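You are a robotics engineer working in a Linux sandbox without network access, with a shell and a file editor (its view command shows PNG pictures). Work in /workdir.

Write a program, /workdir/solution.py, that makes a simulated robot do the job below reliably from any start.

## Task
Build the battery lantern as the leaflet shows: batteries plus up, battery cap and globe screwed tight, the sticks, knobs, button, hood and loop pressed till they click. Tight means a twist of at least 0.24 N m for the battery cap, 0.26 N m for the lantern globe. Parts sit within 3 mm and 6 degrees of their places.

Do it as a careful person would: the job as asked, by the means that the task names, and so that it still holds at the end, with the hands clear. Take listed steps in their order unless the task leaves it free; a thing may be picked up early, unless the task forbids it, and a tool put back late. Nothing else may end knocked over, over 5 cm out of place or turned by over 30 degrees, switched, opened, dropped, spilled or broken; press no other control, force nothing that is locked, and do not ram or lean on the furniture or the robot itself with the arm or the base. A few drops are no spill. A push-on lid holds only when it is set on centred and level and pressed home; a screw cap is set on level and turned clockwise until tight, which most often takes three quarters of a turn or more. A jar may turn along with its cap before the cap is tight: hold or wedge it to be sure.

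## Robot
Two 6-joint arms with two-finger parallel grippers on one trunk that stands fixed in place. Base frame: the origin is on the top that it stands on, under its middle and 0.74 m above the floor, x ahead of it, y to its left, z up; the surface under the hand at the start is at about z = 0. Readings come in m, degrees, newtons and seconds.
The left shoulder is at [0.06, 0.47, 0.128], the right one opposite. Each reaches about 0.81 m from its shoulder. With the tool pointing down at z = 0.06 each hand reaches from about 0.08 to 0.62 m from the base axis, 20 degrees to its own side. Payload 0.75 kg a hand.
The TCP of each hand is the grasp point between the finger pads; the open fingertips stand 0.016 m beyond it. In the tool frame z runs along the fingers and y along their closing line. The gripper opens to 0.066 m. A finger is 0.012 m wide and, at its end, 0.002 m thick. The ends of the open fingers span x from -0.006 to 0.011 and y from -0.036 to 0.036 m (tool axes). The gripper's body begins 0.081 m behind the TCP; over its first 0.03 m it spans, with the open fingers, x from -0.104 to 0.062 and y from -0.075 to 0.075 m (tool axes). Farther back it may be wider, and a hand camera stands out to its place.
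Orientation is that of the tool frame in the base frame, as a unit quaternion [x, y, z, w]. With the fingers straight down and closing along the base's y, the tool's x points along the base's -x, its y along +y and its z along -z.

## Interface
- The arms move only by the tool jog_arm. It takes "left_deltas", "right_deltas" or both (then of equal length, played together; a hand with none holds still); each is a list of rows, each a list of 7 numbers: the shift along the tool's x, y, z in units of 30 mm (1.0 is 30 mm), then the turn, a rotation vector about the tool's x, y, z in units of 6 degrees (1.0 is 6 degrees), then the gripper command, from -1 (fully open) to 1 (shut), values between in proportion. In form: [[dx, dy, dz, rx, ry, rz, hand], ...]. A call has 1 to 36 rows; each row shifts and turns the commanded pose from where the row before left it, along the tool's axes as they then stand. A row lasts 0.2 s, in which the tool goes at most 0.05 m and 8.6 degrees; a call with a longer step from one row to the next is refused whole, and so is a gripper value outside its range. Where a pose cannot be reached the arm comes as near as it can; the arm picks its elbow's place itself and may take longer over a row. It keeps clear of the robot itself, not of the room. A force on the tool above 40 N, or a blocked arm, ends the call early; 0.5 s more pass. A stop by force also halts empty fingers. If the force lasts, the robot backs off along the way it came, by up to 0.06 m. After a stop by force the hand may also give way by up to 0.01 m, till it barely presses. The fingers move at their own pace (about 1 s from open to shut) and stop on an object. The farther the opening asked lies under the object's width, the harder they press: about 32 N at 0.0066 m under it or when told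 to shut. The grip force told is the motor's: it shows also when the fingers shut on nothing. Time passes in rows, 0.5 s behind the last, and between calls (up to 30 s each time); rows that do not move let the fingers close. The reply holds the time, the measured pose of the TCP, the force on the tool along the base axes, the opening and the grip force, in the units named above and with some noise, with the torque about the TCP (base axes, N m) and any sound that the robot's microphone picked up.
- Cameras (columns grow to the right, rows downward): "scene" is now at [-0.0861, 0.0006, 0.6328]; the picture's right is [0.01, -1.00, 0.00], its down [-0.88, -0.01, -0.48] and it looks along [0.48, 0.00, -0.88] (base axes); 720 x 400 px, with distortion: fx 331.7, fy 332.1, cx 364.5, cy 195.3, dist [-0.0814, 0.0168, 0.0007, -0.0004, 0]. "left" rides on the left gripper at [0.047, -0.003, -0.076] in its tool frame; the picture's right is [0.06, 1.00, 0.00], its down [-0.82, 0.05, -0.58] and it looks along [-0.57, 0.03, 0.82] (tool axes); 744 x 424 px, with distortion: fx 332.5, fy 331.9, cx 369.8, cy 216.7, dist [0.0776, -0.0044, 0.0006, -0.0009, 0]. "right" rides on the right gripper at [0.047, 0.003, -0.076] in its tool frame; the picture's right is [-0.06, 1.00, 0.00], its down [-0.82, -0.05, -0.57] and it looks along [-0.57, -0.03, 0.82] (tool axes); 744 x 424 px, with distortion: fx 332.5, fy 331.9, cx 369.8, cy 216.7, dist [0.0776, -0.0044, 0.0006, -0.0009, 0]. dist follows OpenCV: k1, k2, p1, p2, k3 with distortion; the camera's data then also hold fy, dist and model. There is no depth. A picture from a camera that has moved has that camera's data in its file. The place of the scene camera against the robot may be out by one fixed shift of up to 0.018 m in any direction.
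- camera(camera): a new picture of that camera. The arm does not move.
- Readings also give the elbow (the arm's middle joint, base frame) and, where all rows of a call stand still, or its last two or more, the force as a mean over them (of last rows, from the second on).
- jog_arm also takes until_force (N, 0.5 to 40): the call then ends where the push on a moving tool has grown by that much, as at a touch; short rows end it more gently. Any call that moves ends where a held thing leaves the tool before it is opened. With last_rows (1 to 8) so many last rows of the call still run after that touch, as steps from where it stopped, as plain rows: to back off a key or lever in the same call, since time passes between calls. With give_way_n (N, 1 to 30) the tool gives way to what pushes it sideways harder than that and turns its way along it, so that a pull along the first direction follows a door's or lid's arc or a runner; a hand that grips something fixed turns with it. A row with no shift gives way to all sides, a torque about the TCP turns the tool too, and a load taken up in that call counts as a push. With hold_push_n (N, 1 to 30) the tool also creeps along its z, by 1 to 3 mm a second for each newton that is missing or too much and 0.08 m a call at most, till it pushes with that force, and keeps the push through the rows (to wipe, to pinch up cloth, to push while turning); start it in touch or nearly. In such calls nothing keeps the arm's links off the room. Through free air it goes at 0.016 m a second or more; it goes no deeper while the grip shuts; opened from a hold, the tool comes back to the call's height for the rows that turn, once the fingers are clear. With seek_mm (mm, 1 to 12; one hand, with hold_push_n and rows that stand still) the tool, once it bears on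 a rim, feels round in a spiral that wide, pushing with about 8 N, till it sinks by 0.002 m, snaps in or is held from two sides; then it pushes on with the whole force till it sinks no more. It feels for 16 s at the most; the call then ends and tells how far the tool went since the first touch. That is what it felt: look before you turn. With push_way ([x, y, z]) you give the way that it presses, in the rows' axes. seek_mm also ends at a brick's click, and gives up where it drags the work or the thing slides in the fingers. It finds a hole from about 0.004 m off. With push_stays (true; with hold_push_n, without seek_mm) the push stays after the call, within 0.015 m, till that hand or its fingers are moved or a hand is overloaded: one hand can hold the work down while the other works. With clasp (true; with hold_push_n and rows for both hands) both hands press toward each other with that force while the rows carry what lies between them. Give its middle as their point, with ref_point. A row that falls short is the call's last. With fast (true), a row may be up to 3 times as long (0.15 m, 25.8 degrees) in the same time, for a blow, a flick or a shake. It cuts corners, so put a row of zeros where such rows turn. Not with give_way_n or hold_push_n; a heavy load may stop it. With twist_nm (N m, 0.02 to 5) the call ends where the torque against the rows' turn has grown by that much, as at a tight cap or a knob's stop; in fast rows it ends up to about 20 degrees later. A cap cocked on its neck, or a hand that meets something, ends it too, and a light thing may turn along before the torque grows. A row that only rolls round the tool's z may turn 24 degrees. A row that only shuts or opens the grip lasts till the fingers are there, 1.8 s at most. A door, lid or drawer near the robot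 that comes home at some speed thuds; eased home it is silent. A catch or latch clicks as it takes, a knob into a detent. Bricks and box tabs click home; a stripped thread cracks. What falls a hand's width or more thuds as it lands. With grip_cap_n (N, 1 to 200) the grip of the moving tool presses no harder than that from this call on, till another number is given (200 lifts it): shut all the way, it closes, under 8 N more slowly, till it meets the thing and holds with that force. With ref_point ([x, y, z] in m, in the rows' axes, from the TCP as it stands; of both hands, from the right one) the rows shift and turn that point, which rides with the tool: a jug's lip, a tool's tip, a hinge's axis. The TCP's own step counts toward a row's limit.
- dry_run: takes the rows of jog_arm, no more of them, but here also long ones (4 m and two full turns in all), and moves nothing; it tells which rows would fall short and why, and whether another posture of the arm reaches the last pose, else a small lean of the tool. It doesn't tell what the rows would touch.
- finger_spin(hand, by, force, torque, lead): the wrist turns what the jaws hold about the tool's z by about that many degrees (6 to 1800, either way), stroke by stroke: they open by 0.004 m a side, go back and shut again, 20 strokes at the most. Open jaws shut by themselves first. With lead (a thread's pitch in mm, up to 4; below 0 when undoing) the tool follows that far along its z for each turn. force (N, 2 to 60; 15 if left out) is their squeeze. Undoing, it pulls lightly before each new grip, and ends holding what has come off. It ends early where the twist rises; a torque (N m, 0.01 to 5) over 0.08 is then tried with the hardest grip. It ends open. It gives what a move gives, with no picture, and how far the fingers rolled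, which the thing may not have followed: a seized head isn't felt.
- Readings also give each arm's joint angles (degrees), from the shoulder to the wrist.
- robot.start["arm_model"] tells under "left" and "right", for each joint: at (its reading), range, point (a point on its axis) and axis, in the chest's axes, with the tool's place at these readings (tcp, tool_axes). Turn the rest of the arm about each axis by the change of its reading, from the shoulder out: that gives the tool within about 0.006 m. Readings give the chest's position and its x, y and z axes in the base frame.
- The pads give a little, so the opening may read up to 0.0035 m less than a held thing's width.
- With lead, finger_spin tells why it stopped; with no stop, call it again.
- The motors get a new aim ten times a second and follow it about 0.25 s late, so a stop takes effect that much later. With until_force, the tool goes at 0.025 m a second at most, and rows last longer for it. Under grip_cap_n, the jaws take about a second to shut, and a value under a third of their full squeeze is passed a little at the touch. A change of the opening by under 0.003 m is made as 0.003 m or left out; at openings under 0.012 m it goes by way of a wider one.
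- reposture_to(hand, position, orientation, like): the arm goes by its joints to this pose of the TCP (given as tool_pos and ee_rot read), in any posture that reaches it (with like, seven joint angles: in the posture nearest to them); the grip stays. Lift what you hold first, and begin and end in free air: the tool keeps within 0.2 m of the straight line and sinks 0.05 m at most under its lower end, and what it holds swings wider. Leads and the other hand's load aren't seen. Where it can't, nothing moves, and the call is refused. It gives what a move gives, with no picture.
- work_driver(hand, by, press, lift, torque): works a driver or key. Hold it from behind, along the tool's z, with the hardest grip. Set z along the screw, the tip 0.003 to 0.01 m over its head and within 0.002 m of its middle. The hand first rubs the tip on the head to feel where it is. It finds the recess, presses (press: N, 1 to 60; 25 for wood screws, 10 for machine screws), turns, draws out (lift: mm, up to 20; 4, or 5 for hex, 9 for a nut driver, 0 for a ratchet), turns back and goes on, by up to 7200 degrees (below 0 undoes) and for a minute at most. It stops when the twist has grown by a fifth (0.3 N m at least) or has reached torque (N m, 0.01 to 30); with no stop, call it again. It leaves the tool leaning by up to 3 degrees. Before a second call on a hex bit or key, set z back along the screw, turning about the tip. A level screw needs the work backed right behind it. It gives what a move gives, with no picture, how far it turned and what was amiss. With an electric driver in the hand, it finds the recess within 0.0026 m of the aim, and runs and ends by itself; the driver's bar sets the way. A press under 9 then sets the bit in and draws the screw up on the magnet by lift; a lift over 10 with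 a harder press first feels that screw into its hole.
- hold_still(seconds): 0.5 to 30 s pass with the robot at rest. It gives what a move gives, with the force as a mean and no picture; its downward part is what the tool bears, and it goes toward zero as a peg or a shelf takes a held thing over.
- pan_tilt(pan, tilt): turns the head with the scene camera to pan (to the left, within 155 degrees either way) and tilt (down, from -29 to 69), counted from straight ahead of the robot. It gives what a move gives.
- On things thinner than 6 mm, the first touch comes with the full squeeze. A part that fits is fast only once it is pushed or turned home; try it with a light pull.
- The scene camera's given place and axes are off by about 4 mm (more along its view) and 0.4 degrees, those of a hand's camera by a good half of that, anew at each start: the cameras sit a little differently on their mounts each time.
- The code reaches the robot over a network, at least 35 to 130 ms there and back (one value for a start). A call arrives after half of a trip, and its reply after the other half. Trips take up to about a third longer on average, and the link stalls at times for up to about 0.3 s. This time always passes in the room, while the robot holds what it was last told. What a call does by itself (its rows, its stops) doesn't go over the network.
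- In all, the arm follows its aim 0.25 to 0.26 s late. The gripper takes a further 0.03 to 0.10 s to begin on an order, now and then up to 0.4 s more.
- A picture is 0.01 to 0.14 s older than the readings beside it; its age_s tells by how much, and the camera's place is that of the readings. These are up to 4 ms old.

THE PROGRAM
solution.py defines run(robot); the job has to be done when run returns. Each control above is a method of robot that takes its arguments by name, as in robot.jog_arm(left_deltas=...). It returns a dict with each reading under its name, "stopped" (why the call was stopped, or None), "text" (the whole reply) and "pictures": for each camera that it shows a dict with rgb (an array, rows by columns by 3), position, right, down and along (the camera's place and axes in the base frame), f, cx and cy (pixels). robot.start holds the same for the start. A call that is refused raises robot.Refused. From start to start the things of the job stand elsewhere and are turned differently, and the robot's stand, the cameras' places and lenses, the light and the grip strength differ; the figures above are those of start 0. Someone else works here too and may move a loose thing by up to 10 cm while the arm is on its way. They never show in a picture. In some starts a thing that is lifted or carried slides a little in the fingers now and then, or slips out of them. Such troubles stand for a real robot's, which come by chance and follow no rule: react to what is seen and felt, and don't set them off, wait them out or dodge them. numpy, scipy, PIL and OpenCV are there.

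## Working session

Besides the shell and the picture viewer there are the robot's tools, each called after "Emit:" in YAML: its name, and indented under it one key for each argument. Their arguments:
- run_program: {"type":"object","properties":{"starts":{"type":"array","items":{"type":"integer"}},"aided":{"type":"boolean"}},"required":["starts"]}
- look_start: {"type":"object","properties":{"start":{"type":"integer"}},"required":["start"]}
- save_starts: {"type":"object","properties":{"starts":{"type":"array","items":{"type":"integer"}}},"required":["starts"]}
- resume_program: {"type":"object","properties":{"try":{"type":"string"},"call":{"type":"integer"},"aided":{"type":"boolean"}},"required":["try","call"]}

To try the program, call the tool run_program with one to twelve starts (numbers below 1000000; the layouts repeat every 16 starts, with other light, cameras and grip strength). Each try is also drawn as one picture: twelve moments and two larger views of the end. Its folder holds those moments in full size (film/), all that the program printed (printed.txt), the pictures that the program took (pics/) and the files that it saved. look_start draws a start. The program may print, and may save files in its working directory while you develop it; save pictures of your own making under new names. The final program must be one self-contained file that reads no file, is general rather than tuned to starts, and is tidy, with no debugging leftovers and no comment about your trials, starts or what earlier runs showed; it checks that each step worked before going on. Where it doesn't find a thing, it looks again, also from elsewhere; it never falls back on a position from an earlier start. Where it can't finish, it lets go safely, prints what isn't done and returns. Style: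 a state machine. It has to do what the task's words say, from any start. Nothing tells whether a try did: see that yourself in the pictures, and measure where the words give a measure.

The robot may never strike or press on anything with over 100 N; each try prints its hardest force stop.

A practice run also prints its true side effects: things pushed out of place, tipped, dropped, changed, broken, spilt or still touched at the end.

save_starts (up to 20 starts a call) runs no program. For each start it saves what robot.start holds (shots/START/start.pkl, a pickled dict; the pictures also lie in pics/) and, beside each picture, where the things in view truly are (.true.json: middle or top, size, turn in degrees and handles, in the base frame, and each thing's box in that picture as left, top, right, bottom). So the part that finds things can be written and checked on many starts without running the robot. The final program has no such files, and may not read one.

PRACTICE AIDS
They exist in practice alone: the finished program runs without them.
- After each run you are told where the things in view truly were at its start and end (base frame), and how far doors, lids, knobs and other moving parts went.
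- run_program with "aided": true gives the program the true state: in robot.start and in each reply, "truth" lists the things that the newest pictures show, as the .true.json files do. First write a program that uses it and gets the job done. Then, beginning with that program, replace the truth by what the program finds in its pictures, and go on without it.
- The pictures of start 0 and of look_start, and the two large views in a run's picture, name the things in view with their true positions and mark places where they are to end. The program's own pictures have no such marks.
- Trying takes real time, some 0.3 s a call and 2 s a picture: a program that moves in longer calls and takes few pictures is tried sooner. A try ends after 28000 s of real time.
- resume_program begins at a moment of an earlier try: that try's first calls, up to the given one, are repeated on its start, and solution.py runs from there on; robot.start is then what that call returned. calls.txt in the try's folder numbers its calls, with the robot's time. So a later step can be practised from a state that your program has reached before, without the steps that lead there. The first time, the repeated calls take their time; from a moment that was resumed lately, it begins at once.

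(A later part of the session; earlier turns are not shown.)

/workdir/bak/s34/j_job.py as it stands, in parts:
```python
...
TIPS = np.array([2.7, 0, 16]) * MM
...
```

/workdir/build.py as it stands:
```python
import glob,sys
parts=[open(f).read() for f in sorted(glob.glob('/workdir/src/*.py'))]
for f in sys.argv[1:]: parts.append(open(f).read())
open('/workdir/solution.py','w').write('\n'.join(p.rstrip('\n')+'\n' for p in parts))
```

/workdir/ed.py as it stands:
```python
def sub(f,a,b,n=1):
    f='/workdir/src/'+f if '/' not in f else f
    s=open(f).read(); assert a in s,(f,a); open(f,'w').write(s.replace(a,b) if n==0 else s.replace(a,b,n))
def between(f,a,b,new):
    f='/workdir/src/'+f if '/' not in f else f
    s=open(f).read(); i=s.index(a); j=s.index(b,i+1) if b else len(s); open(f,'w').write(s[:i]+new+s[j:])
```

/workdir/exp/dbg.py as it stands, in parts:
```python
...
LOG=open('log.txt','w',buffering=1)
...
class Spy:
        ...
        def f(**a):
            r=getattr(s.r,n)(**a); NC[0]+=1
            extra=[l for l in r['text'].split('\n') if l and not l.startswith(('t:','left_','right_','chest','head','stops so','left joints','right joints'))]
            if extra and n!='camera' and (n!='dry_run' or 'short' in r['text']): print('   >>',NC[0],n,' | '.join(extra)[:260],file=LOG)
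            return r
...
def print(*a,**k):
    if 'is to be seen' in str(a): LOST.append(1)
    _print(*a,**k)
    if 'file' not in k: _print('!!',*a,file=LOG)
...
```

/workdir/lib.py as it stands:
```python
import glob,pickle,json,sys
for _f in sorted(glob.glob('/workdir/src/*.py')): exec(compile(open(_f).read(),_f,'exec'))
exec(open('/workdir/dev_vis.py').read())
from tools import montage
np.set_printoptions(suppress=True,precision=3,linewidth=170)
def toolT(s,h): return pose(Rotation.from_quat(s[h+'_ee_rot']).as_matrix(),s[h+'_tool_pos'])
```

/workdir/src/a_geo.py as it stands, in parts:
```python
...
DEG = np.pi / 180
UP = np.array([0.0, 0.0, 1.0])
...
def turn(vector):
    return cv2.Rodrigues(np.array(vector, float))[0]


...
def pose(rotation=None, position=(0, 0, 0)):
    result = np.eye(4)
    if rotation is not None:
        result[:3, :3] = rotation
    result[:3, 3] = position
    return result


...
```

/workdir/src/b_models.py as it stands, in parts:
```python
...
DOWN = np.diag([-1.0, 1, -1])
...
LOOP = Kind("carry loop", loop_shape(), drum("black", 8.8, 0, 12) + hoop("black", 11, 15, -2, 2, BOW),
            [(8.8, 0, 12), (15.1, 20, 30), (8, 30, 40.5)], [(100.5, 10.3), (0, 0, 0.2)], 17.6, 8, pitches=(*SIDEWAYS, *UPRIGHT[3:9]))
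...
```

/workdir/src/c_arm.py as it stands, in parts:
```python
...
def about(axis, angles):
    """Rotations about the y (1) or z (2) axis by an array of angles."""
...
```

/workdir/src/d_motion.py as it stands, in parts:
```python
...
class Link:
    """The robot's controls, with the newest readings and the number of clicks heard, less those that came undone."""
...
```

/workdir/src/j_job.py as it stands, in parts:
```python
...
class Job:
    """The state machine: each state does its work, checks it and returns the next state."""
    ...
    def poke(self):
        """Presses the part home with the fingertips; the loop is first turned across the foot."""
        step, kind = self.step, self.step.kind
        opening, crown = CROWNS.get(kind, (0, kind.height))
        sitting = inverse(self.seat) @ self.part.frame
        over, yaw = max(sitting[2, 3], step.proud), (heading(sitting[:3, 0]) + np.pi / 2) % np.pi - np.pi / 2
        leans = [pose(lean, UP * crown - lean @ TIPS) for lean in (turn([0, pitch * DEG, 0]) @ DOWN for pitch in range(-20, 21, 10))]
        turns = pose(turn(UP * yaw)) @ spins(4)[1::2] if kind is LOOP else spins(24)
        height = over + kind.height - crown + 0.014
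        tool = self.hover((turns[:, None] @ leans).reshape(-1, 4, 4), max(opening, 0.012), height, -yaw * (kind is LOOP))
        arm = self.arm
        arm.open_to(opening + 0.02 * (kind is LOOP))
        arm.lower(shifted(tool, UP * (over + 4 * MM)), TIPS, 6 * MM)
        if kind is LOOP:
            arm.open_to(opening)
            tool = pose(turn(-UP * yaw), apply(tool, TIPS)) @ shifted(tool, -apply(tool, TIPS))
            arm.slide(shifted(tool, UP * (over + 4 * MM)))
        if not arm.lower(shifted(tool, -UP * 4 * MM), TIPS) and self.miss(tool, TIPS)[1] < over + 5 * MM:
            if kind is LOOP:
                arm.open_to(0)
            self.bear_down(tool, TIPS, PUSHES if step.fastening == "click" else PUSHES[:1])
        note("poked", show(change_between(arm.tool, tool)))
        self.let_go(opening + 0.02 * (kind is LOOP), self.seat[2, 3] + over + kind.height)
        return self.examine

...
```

```bash
cd /workdir && ls runs/051_start96; grep -n "t=" runs/051_start96/log.txt | grep -v "^.*>>" | tail -42; cat exp/x9.py; sed -n '/aim hood/,$p' runs/051_start96/log.txt | head -120
```

```text
calls.txt
ck.pkl
film
film.png
log.txt
pics
printed.txt
solution.py
682:643 t=979 cpu=125 examine globe
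686:645 t=980 cpu=126 screw globe
698:692 t=1103 cpu=127 examine globe
702:694 t=1104 cpu=128 record globe
703:694 t=1104 cpu=128 choose globe
704:694 t=1104 cpu=128 survey hood
705:696 t=1108 cpu=129 inspect hood
708:699 t=1112 cpu=130 plan hood
710:700 t=1112 cpu=130 approach hood
719:710 t=1124 cpu=131 take hood
721:712 t=1127 cpu=131 review hood
724:713 t=1127 cpu=131 aim hood
728:718 t=1137 cpu=132 insert hood
735:723 t=1142 cpu=132 push hood
743:729 t=1150 cpu=132 release hood
744:731 t=1154 cpu=132 presume hood
745:731 t=1154 cpu=132 examine hood
749:733 t=1155 cpu=133 record hood
750:733 t=1155 cpu=133 choose hood
751:733 t=1155 cpu=133 survey carry loop
752:735 t=1160 cpu=134 inspect carry loop
755:738 t=1166 cpu=137 plan carry loop
757:739 t=1166 cpu=138 approach carry loop
764:745 t=1175 cpu=139 take carry loop
766:747 t=1178 cpu=139 review carry loop
769:748 t=1178 cpu=139 put_down carry loop
779:759 t=1192 cpu=139 survey carry loop
780:761 t=1196 cpu=140 inspect carry loop
785:764 t=1204 cpu=152 plan carry loop
787:765 t=1204 cpu=152 approach carry loop
794:777 t=1228 cpu=152 take carry loop
796:779 t=1231 cpu=152 review carry loop
799:780 t=1231 cpu=152 aim carry loop
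803:783 t=1241 cpu=154 insert carry loop
810:789 t=1248 cpu=154 release carry loop
811:791 t=1253 cpu=154 presume carry loop
812:791 t=1253 cpu=154 examine carry loop
816:793 t=1254 cpu=156 poke carry loop
834:818 t=1292 cpu=157 examine carry loop
838:820 t=1294 cpu=159 record carry loop
839:820 t=1294 cpu=159 choose carry loop
840:820 t=1294 cpu=159 finish 
RESUME=[('046_start79',702)]
STOP=lambda job,state: state.__name__=='record' or job.setbacks>1
_call=Link.call
JOB=[]
_restore=restore
def restore(*a):
    job,st=_restore(*a); JOB.append(job); return job,st
def call(self,control,**a):
    if control=='finger_spin': refl(JOB[0],'before')
    return _call(self,control,**a)
Link.call=call
_lg=Job.let_go
def let_go(self,*a):
    refl(self,'end'); _lg(self,*a); refl(self,'up')
Job.let_go=let_go
713 t=1127 cpu=131 aim hood
   [pic 717 ]
   held 0.64 144 [ 0.1 -0.1 -0.   0.2 -0.  -0. ] 0.0284
   seat 0.51 533 [ 1.2  0.2  0.3  0.2  0.1 -0.1] [0.15 0.06 0.2 ]
718 t=1137 cpu=132 insert hood
   over seat [-0.  -0.4 11.3  0.   0.3 -0.2] [ 0.01 -0.51  1.01  0.16 -0.86 -0.23]
      v [ 1.7 -0.4  8.1] [ 0.3 -0.2 -0.1]
      v [0.2 1.4 5.8] [1.4 1.3 0.7]
      v [1.2 0.3 1.6] [2.  1.9 1. ]
      v [-0.6 -0.3 -2.7] [1.  1.3 0.9]
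   set on False [-0.6 -0.3  0.3 -0.4  0.3 -0.1] [1.  1.3 0.9]
723 t=1142 cpu=132 push hood
   push 7 [-0.4 -0.6 -0.2 -0.1 -0.  -0. ] [-0.1  2.  11.1]
   push 12 [-0.6 -0.7 -0.1 -0.1 -0.  -0. ] [ 0.5  0.5 13.8]
   push 18 [-0.9 -1.3 -0.2 -0.2 -0.1 -0. ] [ 1.2  0.7 16. ]
   push 24 [-1.3 -1.7 -0.5 -0.2 -0.   0.1] [ 0.8  1.6 20.7]
   >> 728 jog_arm heard: snap
   push 30 [-1.1 -1.4 -1.4 -0.2 -0.   0.1] [ 1.7  2.8 26.8]
   eased 1.74 -1.31 [2.1 4.6 6.3]
729 t=1150 cpu=132 release hood
731 t=1154 cpu=132 presume hood
731 t=1154 cpu=132 examine hood
   [pic 733 ]
   seat 0.0 0 [0. 0. 0. 0. 0. 0.] [1.8 1.8 0.3]
   measured 0.69 163 [ 0.7 -0.6 -0.5  0.3 -0.5 -0. ]
733 t=1155 cpu=133 record hood
733 t=1155 cpu=133 choose hood
733 t=1155 cpu=133 survey carry loop
735 t=1160 cpu=134 inspect carry loop
   [pic 738 ]
   confirm 0.97 130 -0.23
738 t=1166 cpu=137 plan carry loop
   plan left pitch -100.0 open 0.0316 at [0.09 0.31 0.01] True [0.18 0.08 0.01] None
739 t=1166 cpu=138 approach carry loop
   [pic 741 ]
   hover 0.98 126 [-0.3  0.2 -0.4 -0.5 -0.9 -0.2] [ 86.08 330.06  10.23]
      v [ 0.1  0.7 13.2] [ 0.8  0.7 -0.4]
      v [ 0.3 -0.4  2.5] [-1.1 -0.3 -0.7]
      v [-0.4  0.7 -0.7] [ 0.3 -0.8  0. ]
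   at grasp [-0.3  0.5 -0.7  0.1 -0.1  0.1] [ 0.69  0.36  0.48  0.58 -1.18  0.15]
745 t=1175 cpu=139 take carry loop
   width 0.0168
747 t=1178 cpu=139 review carry loop
   [pic 748 ]
   held 0.96 73 [ 0.2  0.1  0.4 -6.1 -2.8  1.4] 0.0168
748 t=1178 cpu=139 put_down carry loop
   laying 0 0 1.67 -0.18
      v [-1.3 -0.1  9.3] [-0.4  0.2  0.4]
      v [-0.9 -0.5 -0. ] [-0.2 -1.  -0.2]
      v [-1.   1.1  3.2] [ 0.   0.3 -0.1]
      v [-0.3 -0.5  1.2] [-0.9  0.4  1.7]
      v [0.  0.  1.2] [-0.6  1.8  0.2]
      v [ 0.5 -0.5  1.2] [-0.5  1.2 -0.2]
      v [ 0.4 -0.8  1.1] [0.  2.  3.7]
   put down [ 0.4 -0.8 -0.3 -0.3 -0.1  0.1] [0.18 0.06 0.01]
759 t=1192 cpu=139 survey carry loop
761 t=1196 cpu=140 inspect carry loop
   [pic 764 ]
   confirm 0.88 136 -0.24
   other 0.9 136 -0.25
   other 0.9 136 -0.25
764 t=1204 cpu=152 plan carry loop
   plan right pitch 65.0 open 0.0316 at [0.18 0.06 0.01] True None None
765 t=1204 cpu=152 approach carry loop
   [pic 769 ]
   hover 0.87 89 [ 0.1 -0.4  0.8  1.3 -0.3 -0.1] [182.57  78.05  12.94]
      v [-0.5 -0.2 16.8] [ 0.3 -0.6  0.4]
      v [ 1.1 -1.7  6.8] [-0.8 -1.3 -0.5]
      v [0.1 1.4 0.3] [ 0.6  0.4 -0.2]
   at grasp [ 0.2  0.4  0.3  0.  -0.1  0.2] [-0.14  0.13  0.04 -0.25 -0.25 -0.51]
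777 t=1228 cpu=152 take carry loop
   width 0.0168
779 t=1231 cpu=152 review carry loop
   [pic 780 ]
   held 0.92 110 [ 0.5 -0.   0.5  1.3  1.4 -0.1] 0.0168
780 t=1231 cpu=152 aim carry loop
   [pic 783 ]
   held 0.95 111 [ 0.  -0.1  0.   0.1  0.2  0. ] 0.0168
   seat 0.63 334 [ 0.4 -1.3 -0.1  0.3  0.2 -0.1] [0.11 0.12 0.28]
783 t=1241 cpu=154 insert carry loop
   over seat [ 0.  -0.2 14.4  0.  -0.1  0.3] [ 0.08  0.22 -0.75  0.17  0.63 -0.3 ]
      v [-0.3  0.1  4.3] [-2.1 -1.  -0.3]
      v [ 0.2  0.3 -0.6] [ 0.   0.8 -0.2]
      v [0.2 0.2 2.8] [0.8 0.3 0.3]
      v [0.3 0.3 0.7] [ 2.   0.1 -0.1]
   set on False [ 0.3  0.3  0.4  0.1  0.2 -0.2] [ 2.   0.1 -0.1]
789 t=1248 cpu=154 release carry loop
791 t=1253 cpu=154 presume carry loop
791 t=1253 cpu=154 examine carry loop
   [pic 793 ]
   seat 0.76 450 [ 0.5 -1.  -0.1  0.3  0.1 -0.2] [0.1  0.1  0.22]
   measured 0.96 138 [ -0.3   0.8   0.2  -0.4  -0.3 138.8]
793 t=1254 cpu=156 poke carry loop
   [pic 796 ]
   seat 0.64 244 [ 1.8 -0.8 -0.1  0.1  0.7 -0. ] [0.13 0.13 0.25]
      v [ 0.9  2.2 33. ] [0.9 2.2 0.5]
      v [ 0.5  0.5 25.1] [1.  2.7 0.8]
      v [ 2.4 -0.  18.9] [2.1 2.7 2.4]
      v [-0.5 -1.  12.1] [0.5 0.8 0. ]
      v [-0.3 -1.   5.2] [-1.2 -1.  -2.4]
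      v [1.6 0.5 0.3] [1.  1.  0.8]
      v [0.4 0.9 7.7] [0.2 1.4 0.9]
      v [ 0.2 -0.6  7.3] [0.2 1.2 1.6]
      v [ 0.1 -0.7  7.1] [-0.7 -1.9  0.5]
      v [ 0.2 -0.6  6.9] [-0.6 -0.7  1.6]
      v [0.7 0.  7.1] [-1.1 -1.5  4.8]
   push 7 [-0.6 -0.2  3.2  0.   0.1  0.2] [-1.2 -0.4 11.2]
   >> 815 jog_arm heard: snap
   push 12 [-0.8 -0.4  2.1 -0.2  0.   0.2] [-1.2 -0.6 17. ]
   poked [-0.8 -0.4  2.1 -0.3  0.1  0.3]
818 t=1292 cpu=157 examine carry loop
   [pic 820 ]
   seat 0.74 102 [ 0.9 -0.3  0.   0.2 -0.1  0. ] [0.09 0.13 0.22]
   measured 0.82 141 [ 0.   0.1  0.9  0.  -0.1  0.4]
820 t=1294 cpu=159 record carry loop
820 t=1294 cpu=159 choose carry loop
820 t=1294 cpu=159 finish 
!! The lantern is built.
```

```bash
cd /workdir && cat > tmp/p.py <<'E'
from ed import *
sub('src/j_job.py','''        leans = [pose(lean, UP * crown - lean @ TIPS) for lean in (turn([0, pitch * DEG, 0]) @ DOWN for pitch in range(-20, 21, 10))]
''','''        pitches = np.arange(-40, 41, 10) if kind is LOOP else np.arange(-20, 21, 10)
        leans = [pose(lean, UP * crown - lean @ TIPS) for lean in about(1, pitches * DEG) @ DOWN]
''')
E
PYTHONPATH=. python tmp/p.py; cat > exp/x11.py <<'E'
RESUME=[('051_start96',645)]
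STOP=lambda job,state: job.setbacks>2
_call=Link.call
STATE=['']
_trace=trace
def trace(job,state):
    STATE[0]=state.__name__; _trace(job,state)
def tr(r):
    T=r.get('truth') or []
    if isinstance(T,dict): T=T.get('things',[])
    return {t['name']:t for t in T}
def report(tag,r):
    T=tr(r); f=lambda n:(f"{T[n]['centre']} y{T[n]['yaw']} t{T[n].get('tilt')}" if n in T else '-')
    print('      T',tag,f"t={r['t']:.1f}",'refl',f('reflector cap'),'globe',f('lantern globe'),'hood',f('lantern hood'),file=LOG)
def call(self,control,**a):
    r=_call(self,control,**a)
    if control in('jog_arm','finger_spin'):
        report(control,r)
        if STATE[0] in('screw','push','release','poke','insert') and 'reflector cap' not in tr(r):
            report('pic',self.robot.camera(camera='scene'))
    return r
Link.call=call
_finish=Job.finish
def finish(self):
    _finish(self)
    for i in range(4):
        report('pic',self.link.robot.camera(camera='scene')); self.link.call('hold_still',seconds=30)
Job.finish=finish
E
python build.py exp/dbg.py exp/x11.py; python -c "
import lib,numpy as np
from lib import *
print(np.allclose(about(1,np.array([20*DEG]))[0],turn([0,20*DEG,0])))"
```

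```text
True
```

Emit:
resume_program:
  try: "051_start96"
  call: 645
  aided: true

```text
start 96: the program ran to its end; ended at 1301 s after 178 calls; force stops 0; side effects: none; picture: runs/052_start96/film.png
truly, at the start (base frame, m): battery middle [0.265, 0.136, 0.025], turned -92.0 degrees; battery middle [0.117, 0.061, 0.025], turned 13.0 degrees; battery middle [0.287, 0.203, 0.025], turned -106.0 degrees; seal ring middle [0.407, -0.18, 0.004], turned -34.0 degrees; reflector cap middle [0.273, -0.155, 0.01], turned -167.0 degrees; battery cap middle [0.121, -0.089, 0.023], turned -106.0 degrees; led stick middle [0.407, 0.268, 0.044], turned -90.0 degrees; led stick middle [0.407, 0.22, 0.044], turned -90.0 degrees; led stick middle [0.407, 0.172, 0.044], turned -90.0 degrees; lantern globe middle [0.189, 0.02, 0.028], turned -8.0 degrees; lantern hood middle [0.329, -0.369, 0.019], turned 7.0 degrees; carry loop middle [0.088, 0.31, 0.006], turned 2.0 degrees; black knob middle [0.153, 0.135, 0.008], turned 168.0 degrees; red button middle [0.344, 0.369, 0.008], turned -72.0 degrees; white knob middle [0.334, 0.102, 0.008], turned 27.0 degrees; lantern foot middle [0.315, -0.03, 0.03], turned -90.0 degrees
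truly, at the end (base frame, m): seal ring middle [0.331, -0.03, 0.079], turned -24.0 degrees; reflector cap middle [0.333, -0.031, 0.151], turned 144.0 degrees; battery cap middle [0.331, -0.03, 0.069], turned -128.0 degrees; led stick middle [0.32, -0.034, 0.116], turned 158.0 degrees; led stick middle [0.333, -0.017, 0.116], turned -109.0 degrees; lantern globe middle [0.331, -0.03, 0.127], turned 68.0 degrees; lantern hood middle [0.331, -0.03, 0.184], turned 47.0 degrees; carry loop middle [0.331, -0.03, 0.215], turned -90.0 degrees; black knob middle [0.275, -0.003, 0.028], turned 179.0 degrees; red button middle [0.275, -0.031, 0.028], turned -141.0 degrees; white knob middle [0.276, -0.059, 0.028], turned 8.0 degrees; led driver middle [0.265, -0.725, 0.009], turned -78.0 degrees; insert leaflet middle [0.564, 0.77, 0.133], turned -90.0 degrees; brown kit box left back ear middle [0.338, -0.86, 0.002], turned to 0.0 degrees (shut 90.0, open 0.0); brown kit box left side middle [0.253, -0.859, 0.002], turned to -0.0 degrees (shut 90.0, open 0.0); brown kit box left front ear middle [0.166, -0.86, 0.002], turned to -0.0 degrees (shut 90.0, open 0.0)
truly, parts that move: brown kit box left back ear turns from 90 (shut) to 0 (open) degrees: 0 at the start, 0 to 0 on the way, 0 at the end; brown kit box left side turns from 90 (shut) to 0 (open) degrees: -0 at the start, -0 to -0 on the way, -0 at the end; brown kit box left front ear turns from 90 (shut) to 0 (open) degrees: -0 at the start, -0 to -0 on the way, -0 at the end
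eback (most recent call last):
  File "solution.py", line 2415, in run
    try: job.run(state)
         ~~~~~~~^^^^^^^
  File "solution.py", line 1784, in run
    state = state()
  File "solution.py", line 2447, in finish
    report('pic',self.link.robot.camera(camera='scene')); self.link.call('hold_still',seconds=30)
    ~~~~~~^^^^^^^^^^^^^^^^^^^^^^^^^^^^^^^^^^^^^^^^^^^^^^
  File "solution.py", line 2434, in report
    print('      T',tag,f"t={r['t']:.1f}",'refl',f('reflector cap'),'globe',f('lantern globe'),'hood',f('lantern hood'),file=LOG)
                             ~^^^^^
KeyError: 't'
```

```bash
cd /workdir; grep -v "^ *\[pic\|   v " runs/052_start96/log.txt | sed 's/jog_arm//; s/      T //' | awk '{k=$0; sub(/t=[0-9.]+/,"",k); if(k!=p) print substr($0,1,150); p=k}' | head -150
```

```text
   resumed 051_start96 645 979.7 979.7
645 t=980 cpu=1 screw globe
 t=980.6 refl [0.332, -0.03, 0.151] y143.0 t0 globe [0.331, -0.03, 0.133] y71.0 t0 hood [0.329, -0.369, 0.019] y7.0 t0
   seat 0.6 764 [ 1.6 -0.2 -0.3  0.   0.3  0.2] [0.04 0.05 0.13]
 t=988.2 refl [0.332, -0.03, 0.151] y143.0 t0 globe [0.331, -0.03, 0.133] y71.0 t0 hood [0.329, -0.369, 0.019] y7.0 t0
 t=995.2 refl [0.332, -0.029, 0.151] y143.0 t1 globe [0.331, -0.029, 0.133] y71.0 t0 hood [0.329, -0.369, 0.019] y7.0 t0
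 t=1002.5 refl [0.333, -0.031, 0.152] y142.0 t1 globe [0.332, -0.031, 0.132] y-168.0 t1 hood [0.329, -0.369, 0.019] y7.0 t0
 t=1003.5 refl [0.333, -0.03, 0.151] y142.0 t0 globe [0.332, -0.03, 0.131] y-168.0 t0 hood [0.329, -0.369, 0.019] y7.0 t0
   twirl 239.51 [  -0.6    0.1   -0.1   -0.5    0.  -121.9] [0.   0.03 0.03]
 t=1010.5 refl [0.333, -0.03, 0.151] y142.0 t0 globe [0.332, -0.03, 0.131] y-168.0 t0 hood [0.329, -0.369, 0.019] y7.0 t0
 t=1016.7 refl [0.333, -0.03, 0.151] y142.0 t1 globe [0.332, -0.029, 0.131] y-168.0 t0 hood [0.329, -0.369, 0.019] y7.0 t0
 t=1024.1 refl [0.334, -0.03, 0.152] y142.0 t1 globe [0.333, -0.029, 0.129] y-47.0 t1 hood [0.329, -0.369, 0.019] y7.0 t0
 t=1025.1 refl [0.333, -0.03, 0.151] y142.0 t0 globe [0.332, -0.03, 0.129] y-47.0 t0 hood [0.329, -0.369, 0.019] y7.0 t0
   twirl 239.3 [   0.5    1.9   -1.4    0.4    0.5 -121.6] [-0.01  0.06  0.02]
 t=1032.2 refl [0.333, -0.03, 0.151] y142.0 t0 globe [0.332, -0.03, 0.129] y-47.0 t0 hood [0.329, -0.369, 0.019] y7.0 t0
 t=1038.2 refl [0.333, -0.031, 0.151] y142.0 t0 globe [0.332, -0.03, 0.129] y-47.0 t0 hood [0.329, -0.369, 0.019] y7.0 t0
 t=1046.0 refl [0.333, -0.031, 0.152] y141.0 t1 globe [0.332, -0.03, 0.127] y74.0 t0 hood [0.329, -0.369, 0.019] y7.0 t0
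 t=1046.9 refl [0.332, -0.031, 0.151] y141.0 t0 globe [0.331, -0.03, 0.127] y74.0 t0 hood [0.329, -0.369, 0.019] y7.0 t0
   twirl 239.6 [  -0.9    0.9   -6.2   -0.5    0.2 -121.9] [0.   0.06 0.05]
 t=1053.9 refl [0.332, -0.031, 0.151] y141.0 t0 globe [0.331, -0.03, 0.127] y74.0 t0 hood [0.329, -0.369, 0.019] y7.0 t0
 t=1059.2 refl [0.332, -0.031, 0.151] y141.0 t1 globe [0.331, -0.03, 0.127] y74.0 t0 hood [0.329, -0.369, 0.019] y7.0 t0
   >> 676  stopped in row 3 (right hand): the torque grew by the amount asked; the commanded pose is now the measured one
 t=1060.3 refl [0.332, -0.03, 0.151] y143.0 t0 globe [0.331, -0.03, 0.127] y66.0 t0 hood [0.329, -0.369, 0.019] y7.0 t0
 t=1061.3 refl [0.332, -0.031, 0.151] y143.0 t0 globe [0.331, -0.03, 0.127] y66.0 t0 hood [0.329, -0.369, 0.019] y7.0 t0
   twirl 10.15 [ -0.7  -1.6  -5.8   0.3   0.6 107.4] [ 0.03  0.   -0.02]
 t=1065.0 refl [0.332, -0.031, 0.151] y143.0 t0 globe [0.331, -0.03, 0.127] y66.0 t0 hood [0.329, -0.369, 0.019] y7.0 t0
   >> 680 finger_spin fingers rolled: 5.0 | strokes: 2 | stopped: the twist at the wrist rose to the torque asked for
finger_spin t=1084.1 refl [0.332, -0.031, 0.151] y144.0 t0 globe [0.331, -0.03, 0.127] y67.0 t0 hood [0.329, -0.369, 0.019] y7.0 t0
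   spin 5.0 2 [  1.2   2.5  -1.5   0.4  -0.5 -11.6] 0.0658
 t=1084.8 refl [0.332, -0.031, 0.151] y144.0 t0 globe [0.331, -0.03, 0.127] y67.0 t0 hood [0.329, -0.369, 0.019] y7.0 t0
   >> 685 finger_spin fingers rolled: 12.0 | strokes: 2 | stopped: the twist at the wrist rose to the torque asked for
finger_spin t=1101.0 refl [0.332, -0.031, 0.151] y144.0 t0 globe [0.331, -0.03, 0.127] y68.0 t0 hood [0.329, -0.369, 0.019] y7.0 t0
   spin 12.0 2 [ -1.2  -0.   -4.2   0.    0.2 -14.6] 0.066
 t=1101.8 refl [0.332, -0.031, 0.151] y144.0 t0 globe [0.331, -0.03, 0.127] y68.0 t0 hood [0.329, -0.369, 0.019] y7.0 t0
688 t=1105 cpu=3 examine globe
 t=1105.3 refl [0.332, -0.031, 0.151] y144.0 t0 globe [0.331, -0.03, 0.127] y68.0 t0 hood [0.329, -0.369, 0.019] y7.0 t0
   seat 0.59 501 [ 1.5 -0.8 -0.4  0.2  0.5  0.4] [0.06 0.06 0.19]
   measured 0.52 214 [-0.5  0.4  1.4 -0.3 -0.8 -0. ]
690 t=1105 cpu=3 record globe
690 t=1105 cpu=3 choose globe
690 t=1105 cpu=3 survey hood
 t=1110.0 refl [0.332, -0.031, 0.151] y144.0 t0 globe [0.331, -0.03, 0.127] y68.0 t0 hood [0.329, -0.369, 0.019] y7.0 t0
692 t=1110 cpu=4 inspect hood
 t=1113.3 refl [0.332, -0.031, 0.151] y144.0 t0 globe [0.331, -0.03, 0.127] y68.0 t0 hood [0.329, -0.369, 0.019] y7.0 t0
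   confirm 0.75 208 1.0
695 t=1113 cpu=5 plan hood
   plan right pitch -10.0 open 0.0436 at [ 0.33 -0.37  0.02] False None None
696 t=1113 cpu=5 approach hood
 t=1115.2 refl [0.332, -0.031, 0.151] y144.0 t0 globe [0.331, -0.03, 0.127] y68.0 t0 hood [0.329, -0.369, 0.019] y7.0 t0
   hover 0.75 167 [-0.  -0.1 -0.  -0.1 -0.1 -1.1] [ 331.79 -368.07   -0.62]
 t=1117.8 refl [0.332, -0.031, 0.151] y144.0 t0 globe [0.331, -0.03, 0.127] y68.0 t0 hood [0.329, -0.369, 0.019] y7.0 t0
   at grasp [-0.2  0.3  0.2 -0.   0.1  0.2] [-0.13  0.28  0.21  1.55 -0.89 -1.28]
705 t=1124 cpu=5 take hood
 t=1124.8 refl [0.332, -0.031, 0.151] y144.0 t0 globe [0.331, -0.03, 0.127] y68.0 t0 hood [0.329, -0.369, 0.019] y7.0 t0
   width 0.0284
 t=1126.8 refl [0.332, -0.031, 0.151] y144.0 t0 globe [0.331, -0.03, 0.127] y68.0 t0 hood [0.327, -0.371, 0.053] y7.0 t0
707 t=1127 cpu=5 review hood
   held 0.75 148 [ 0.1  0.   0.6 -0.1  0.   0. ] 0.0284
708 t=1127 cpu=6 aim hood
 t=1131.0 refl [0.332, -0.031, 0.151] y144.0 t0 globe [0.331, -0.03, 0.127] y68.0 t0 hood [0.253, 0.011, 0.203] y46.0 t2
 t=1132.1 refl [0.332, -0.031, 0.151] y144.0 t0 globe [0.331, -0.03, 0.127] y68.0 t0 hood [0.255, 0.014, 0.201] y47.0 t0
 t=1133.5 refl [0.332, -0.031, 0.151] y144.0 t0 globe [0.331, -0.03, 0.127] y68.0 t0 hood [0.253, 0.013, 0.202] y47.0 t1
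   held 0.64 147 [ 0.2 -0.  -0.2  0.  -0.  -0. ] 0.0284
   seat 0.45 571 [ 1.2  0.4  0.1  0.1 -0.1  0.1] [0.16 0.06 0.22]
 t=1136.3 refl [0.332, -0.031, 0.151] y144.0 t0 globe [0.331, -0.03, 0.127] y68.0 t0 hood [0.332, -0.028, 0.204] y47.0 t0
713 t=1136 cpu=6 insert hood
 t=1137.5 refl [0.332, -0.031, 0.151] y144.0 t0 globe [0.331, -0.03, 0.127] y68.0 t0 hood [0.332, -0.028, 0.195] y47.0 t0
 t=1138.7 refl [0.332, -0.031, 0.151] y144.0 t0 globe [0.331, -0.03, 0.127] y68.0 t0 hood [0.331, -0.029, 0.194] y47.0 t0
   over seat [-0.2  0.2  9.4 -0.   0.1 -0.1] [ 0.14 -0.19  0.97 -0.08 -0.82  0.01]
 t=1139.8 refl [0.332, -0.031, 0.151] y144.0 t0 globe [0.331, -0.03, 0.127] y68.0 t0 hood [0.332, -0.029, 0.193] y47.0 t0
 t=1141.1 refl [0.332, -0.031, 0.151] y144.0 t0 globe [0.331, -0.03, 0.127] y68.0 t0 hood [0.332, -0.031, 0.188] y47.0 t1
 t=1142.3 refl [0.332, -0.031, 0.151] y144.0 t0 globe [0.331, -0.03, 0.127] y68.0 t0 hood [0.332, -0.028, 0.188] y47.0 t0
 t=1143.4 refl [0.332, -0.031, 0.151] y144.0 t0 globe [0.331, -0.03, 0.127] y68.0 t0 hood [0.331, -0.029, 0.186] y47.0 t0
 t=1144.6 refl [0.332, -0.031, 0.151] y144.0 t0 globe [0.331, -0.03, 0.127] y68.0 t0 hood [0.332, -0.03, 0.185] y47.0 t0
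 t=1145.8 refl [0.332, -0.031, 0.151] y144.0 t0 globe [0.331, -0.03, 0.127] y68.0 t0 hood [0.331, -0.029, 0.186] y47.0 t0
 t=1147.0 refl [0.332, -0.031, 0.151] y144.0 t1 globe [0.331, -0.03, 0.127] y68.0 t0 hood [0.331, -0.029, 0.185] y47.0 t0
 t=1148.1 refl [0.332, -0.031, 0.151] y144.0 t1 globe [0.331, -0.03, 0.127] y68.0 t0 hood [0.332, -0.029, 0.185] y47.0 t0
 t=1149.3 refl [0.332, -0.031, 0.151] y144.0 t1 globe [0.331, -0.029, 0.127] y68.0 t0 hood [0.332, -0.029, 0.185] y47.0 t0
   set on False [ 0.   0.2  0.6  0.1 -0.1  0.1] [-0.9 -1.3 -0.2]
725 t=1150 cpu=6 push hood
 t=1151.8 refl [0.332, -0.031, 0.151] y144.0 t0 globe [0.331, -0.03, 0.127] y68.0 t0 hood [0.331, -0.029, 0.185] y47.0 t0
   push 7 [-0.1  0.   0.1 -0.1 -0.   0.1] [-0.1  1.1  9.7]
 t=1152.9 refl [0.332, -0.031, 0.151] y144.0 t0 globe [0.331, -0.03, 0.127] y68.0 t0 hood [0.331, -0.029, 0.185] y47.0 t0
   push 12 [-0.2 -0.1 -0.   0.1 -0.1  0.1] [-0.6 -1.5 14.4]
 t=1154.1 refl [0.332, -0.031, 0.151] y144.0 t0 globe [0.331, -0.03, 0.127] y68.0 t0 hood [0.331, -0.029, 0.185] y47.0 t0
   push 18 [-0.2 -0.1 -0.1  0.1 -0.1  0.1] [-0.2  0.5 18.7]
   >> 729  heard: snap
 t=1155.3 refl [0.332, -0.031, 0.151] y144.0 t0 globe [0.331, -0.03, 0.127] y68.0 t0 hood [0.331, -0.03, 0.184] y47.0 t0
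   push 24 [-0.5 -0.6 -1.  -0.1  0.1  0. ] [ 0.6  0.3 23.1]
 t=1157.0 refl [0.332, -0.031, 0.151] y144.0 t0 globe [0.331, -0.03, 0.127] y68.0 t0 hood [0.331, -0.03, 0.184] y47.0 t0
   eased 0.86 -0.94 [-1.  -0.4  3.9]
730 t=1157 cpu=7 release hood
 t=1158.0 refl [0.332, -0.031, 0.151] y144.0 t0 globe [0.331, -0.03, 0.127] y68.0 t0 hood [0.331, -0.03, 0.184] y47.0 t0
732 t=1160 cpu=7 presume hood
732 t=1160 cpu=7 examine hood
 t=1161.2 refl [0.332, -0.031, 0.151] y144.0 t0 globe [0.331, -0.03, 0.127] y68.0 t0 hood [0.331, -0.03, 0.184] y47.0 t0
   seat 1.0 2 [ 0.  -0.7 -0.  -0.  -0.   0. ] [1.8 0.8 0.3]
   measured 0.75 166 [ 1.   0.5 -0.6  0.4 -0.3  0. ]
734 t=1161 cpu=7 record hood
734 t=1161 cpu=7 choose hood
734 t=1161 cpu=7 survey carry loop
 t=1165.8 refl [0.332, -0.031, 0.151] y144.0 t0 globe [0.331, -0.03, 0.127] y68.0 t0 hood [0.331, -0.03, 0.184] y47.0 t0
736 t=1166 cpu=8 inspect carry loop
 t=1171.5 refl [0.332, -0.031, 0.151] y144.0 t0 globe [0.331, -0.03, 0.127] y68.0 t0 hood [0.331, -0.03, 0.184] y47.0 t0
   confirm 0.98 129 -0.23
739 t=1172 cpu=10 plan carry loop
   plan left pitch -100.0 open 0.0316 at [0.09 0.31 0.01] True [0.18 0.08 0.01] None
740 t=1172 cpu=12 approach carry loop
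 t=1174.8 refl [0.332, -0.031, 0.151] y144.0 t0 globe [0.331, -0.03, 0.127] y68.0 t0 hood [0.331, -0.03, 0.184] y47.0 t0
   hover 0.98 126 [-0.3  0.4  0.1 -0.5 -0.8 -0.3] [ 86.09 330.39  10.43]
 t=1177.2 refl [0.332, -0.031, 0.151] y144.0 t0 globe [0.331, -0.03, 0.127] y68.0 t0 hood [0.331, -0.03, 0.184] y47.0 t0
   at grasp [ 0.4 -0.3  0.1 -0.  -0.3 -0.1] [ 0.52  0.18  0.51  0.72 -1.26 -0.27]
747 t=1181 cpu=12 take carry loop
 t=1181.9 refl [0.332, -0.031, 0.151] y144.0 t0 globe [0.331, -0.03, 0.127] y68.0 t0 hood [0.331, -0.03, 0.184] y47.0 t0
   width 0.0168
 t=1183.9 refl [0.332, -0.031, 0.151] y144.0 t0 globe [0.331, -0.03, 0.127] y68.0 t0 hood [0.331, -0.03, 0.184] y47.0 t0
749 t=1184 cpu=12 review carry loop
   held 0.95 68 [-0.2  0.  -0.  -2.5 -0.5 -0.5] 0.0168
750 t=1184 cpu=12 put_down carry loop
   laying 0 0 0.9 -0.18
 t=1186.4 refl [0.332, -0.031, 0.151] y144.0 t0 globe [0.331, -0.03, 0.127] y68.0 t0 hood [0.331, -0.03, 0.184] y47.0 t0
   put down [-0.1  0.  -0.5  0.   0.  -0. ] [0.18 0.06 0.01]
 t=1196.8 refl [0.332, -0.031, 0.151] y144.0 t0 globe [0.331, -0.03, 0.127] y68.0 t0 hood [0.331, -0.03, 0.184] y47.0 t0
762 t=1199 cpu=12 survey carry loop
 t=1202.7 refl [0.332, -0.031, 0.151] y144.0 t0 globe [0.331, -0.03, 0.127] y68.0 t0 hood [0.331, -0.03, 0.184] y47.0 t0
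764 t=1203 cpu=13 inspect carry loop
 t=1210.5 refl [0.332, -0.031, 0.151] y144.0 t0 globe [0.331, -0.03, 0.127] y68.0 t0 hood [0.331, -0.03, 0.184] y47.0 t0
   confirm 0.9 136 -0.24
   other 0.9 136 -0.24
767 t=1210 cpu=22 plan carry loop
   plan right pitch 65.0 open 0.0316 at [0.18 0.06 0.01] True None None
768 t=1210 cpu=22 approach carry loop
 t=1219.8 refl [0.332, -0.031, 0.151] y144.0 t0 globe [0.331, -0.03, 0.127] y68.0 t0 hood [0.331, -0.03, 0.184] y47.0 t0
   hover 0.87 91 [ 0.2 -0.4  0.7  1.7 -0.9 -0.2] [180.62  81.11  12.89]
 t=1221.1 refl [0.332, -0.031, 0.151] y144.0 t0 globe [0.331, -0.03, 0.127] y68.0 t0 hood [0.331, -0.03, 0.184] y47.0 t0
   at grasp [-0.3 -0.4 -0.9 -0.1 -0.1 -0. ] [ 0.04  0.11  0.2  -0.7  -0.16 -0.02]
774 t=1225 cpu=22 take carry loop
 t=1225.6 refl [0.332, -0.031, 0.151] y144.0 t0 globe [0.331, -0.03, 0.127] y68.0 t0 hood [0.331, -0.03, 0.184] y47.0 t0
   width 0.0171
 t=1227.7 refl [0.332, -0.031, 0.151] y144.0 t0 globe [0.331, -0.03, 0.127] y68.0 t0 hood [0.331, -0.03, 0.184] y47.0 t0
776 t=1228 cpu=22 review carry loop
   held 0.92 109 [ 0.6 -0.   0.3 -2.6  0.8  1.9] 0.0171
777 t=1228 cpu=22 aim carry loop
 t=1235.9 refl [0.332, -0.031, 0.151] y144.0 t0 globe [0.331, -0.03, 0.127] y68.0 t0 hood [0.331, -0.03, 0.184] y47.0 t0
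   held 0.96 109 [ 0.  -0.1  0.   0.1 -0.   0. ] 0.0171
   seat 0.61 323 [ 1.1 -0.7 -0.1  0.3  0.1  0.1] [0.11 0.12 0.28]
780 t=1237 cpu=23 insert carry loop
 t=1238.6 refl [0.332, -0.031, 0.151] y144.0 t0 globe [0.331, -0.03, 0.127] y68.0 t0 hood [0.331, -0.03, 0.184] y47.0 t0
   over seat [-1.  -0.4 13.8  0.2 -0.   0.2] [ 0.04  0.3   0.05  0.25  0.28 -0.48]
 t=1243.2 refl [0.332, -0.031, 0.151] y144.0 t0 globe [0.331, -0.03, 0.127] y68.0 t0 hood [0.331, -0.03, 0.184] y47.0 t0
```

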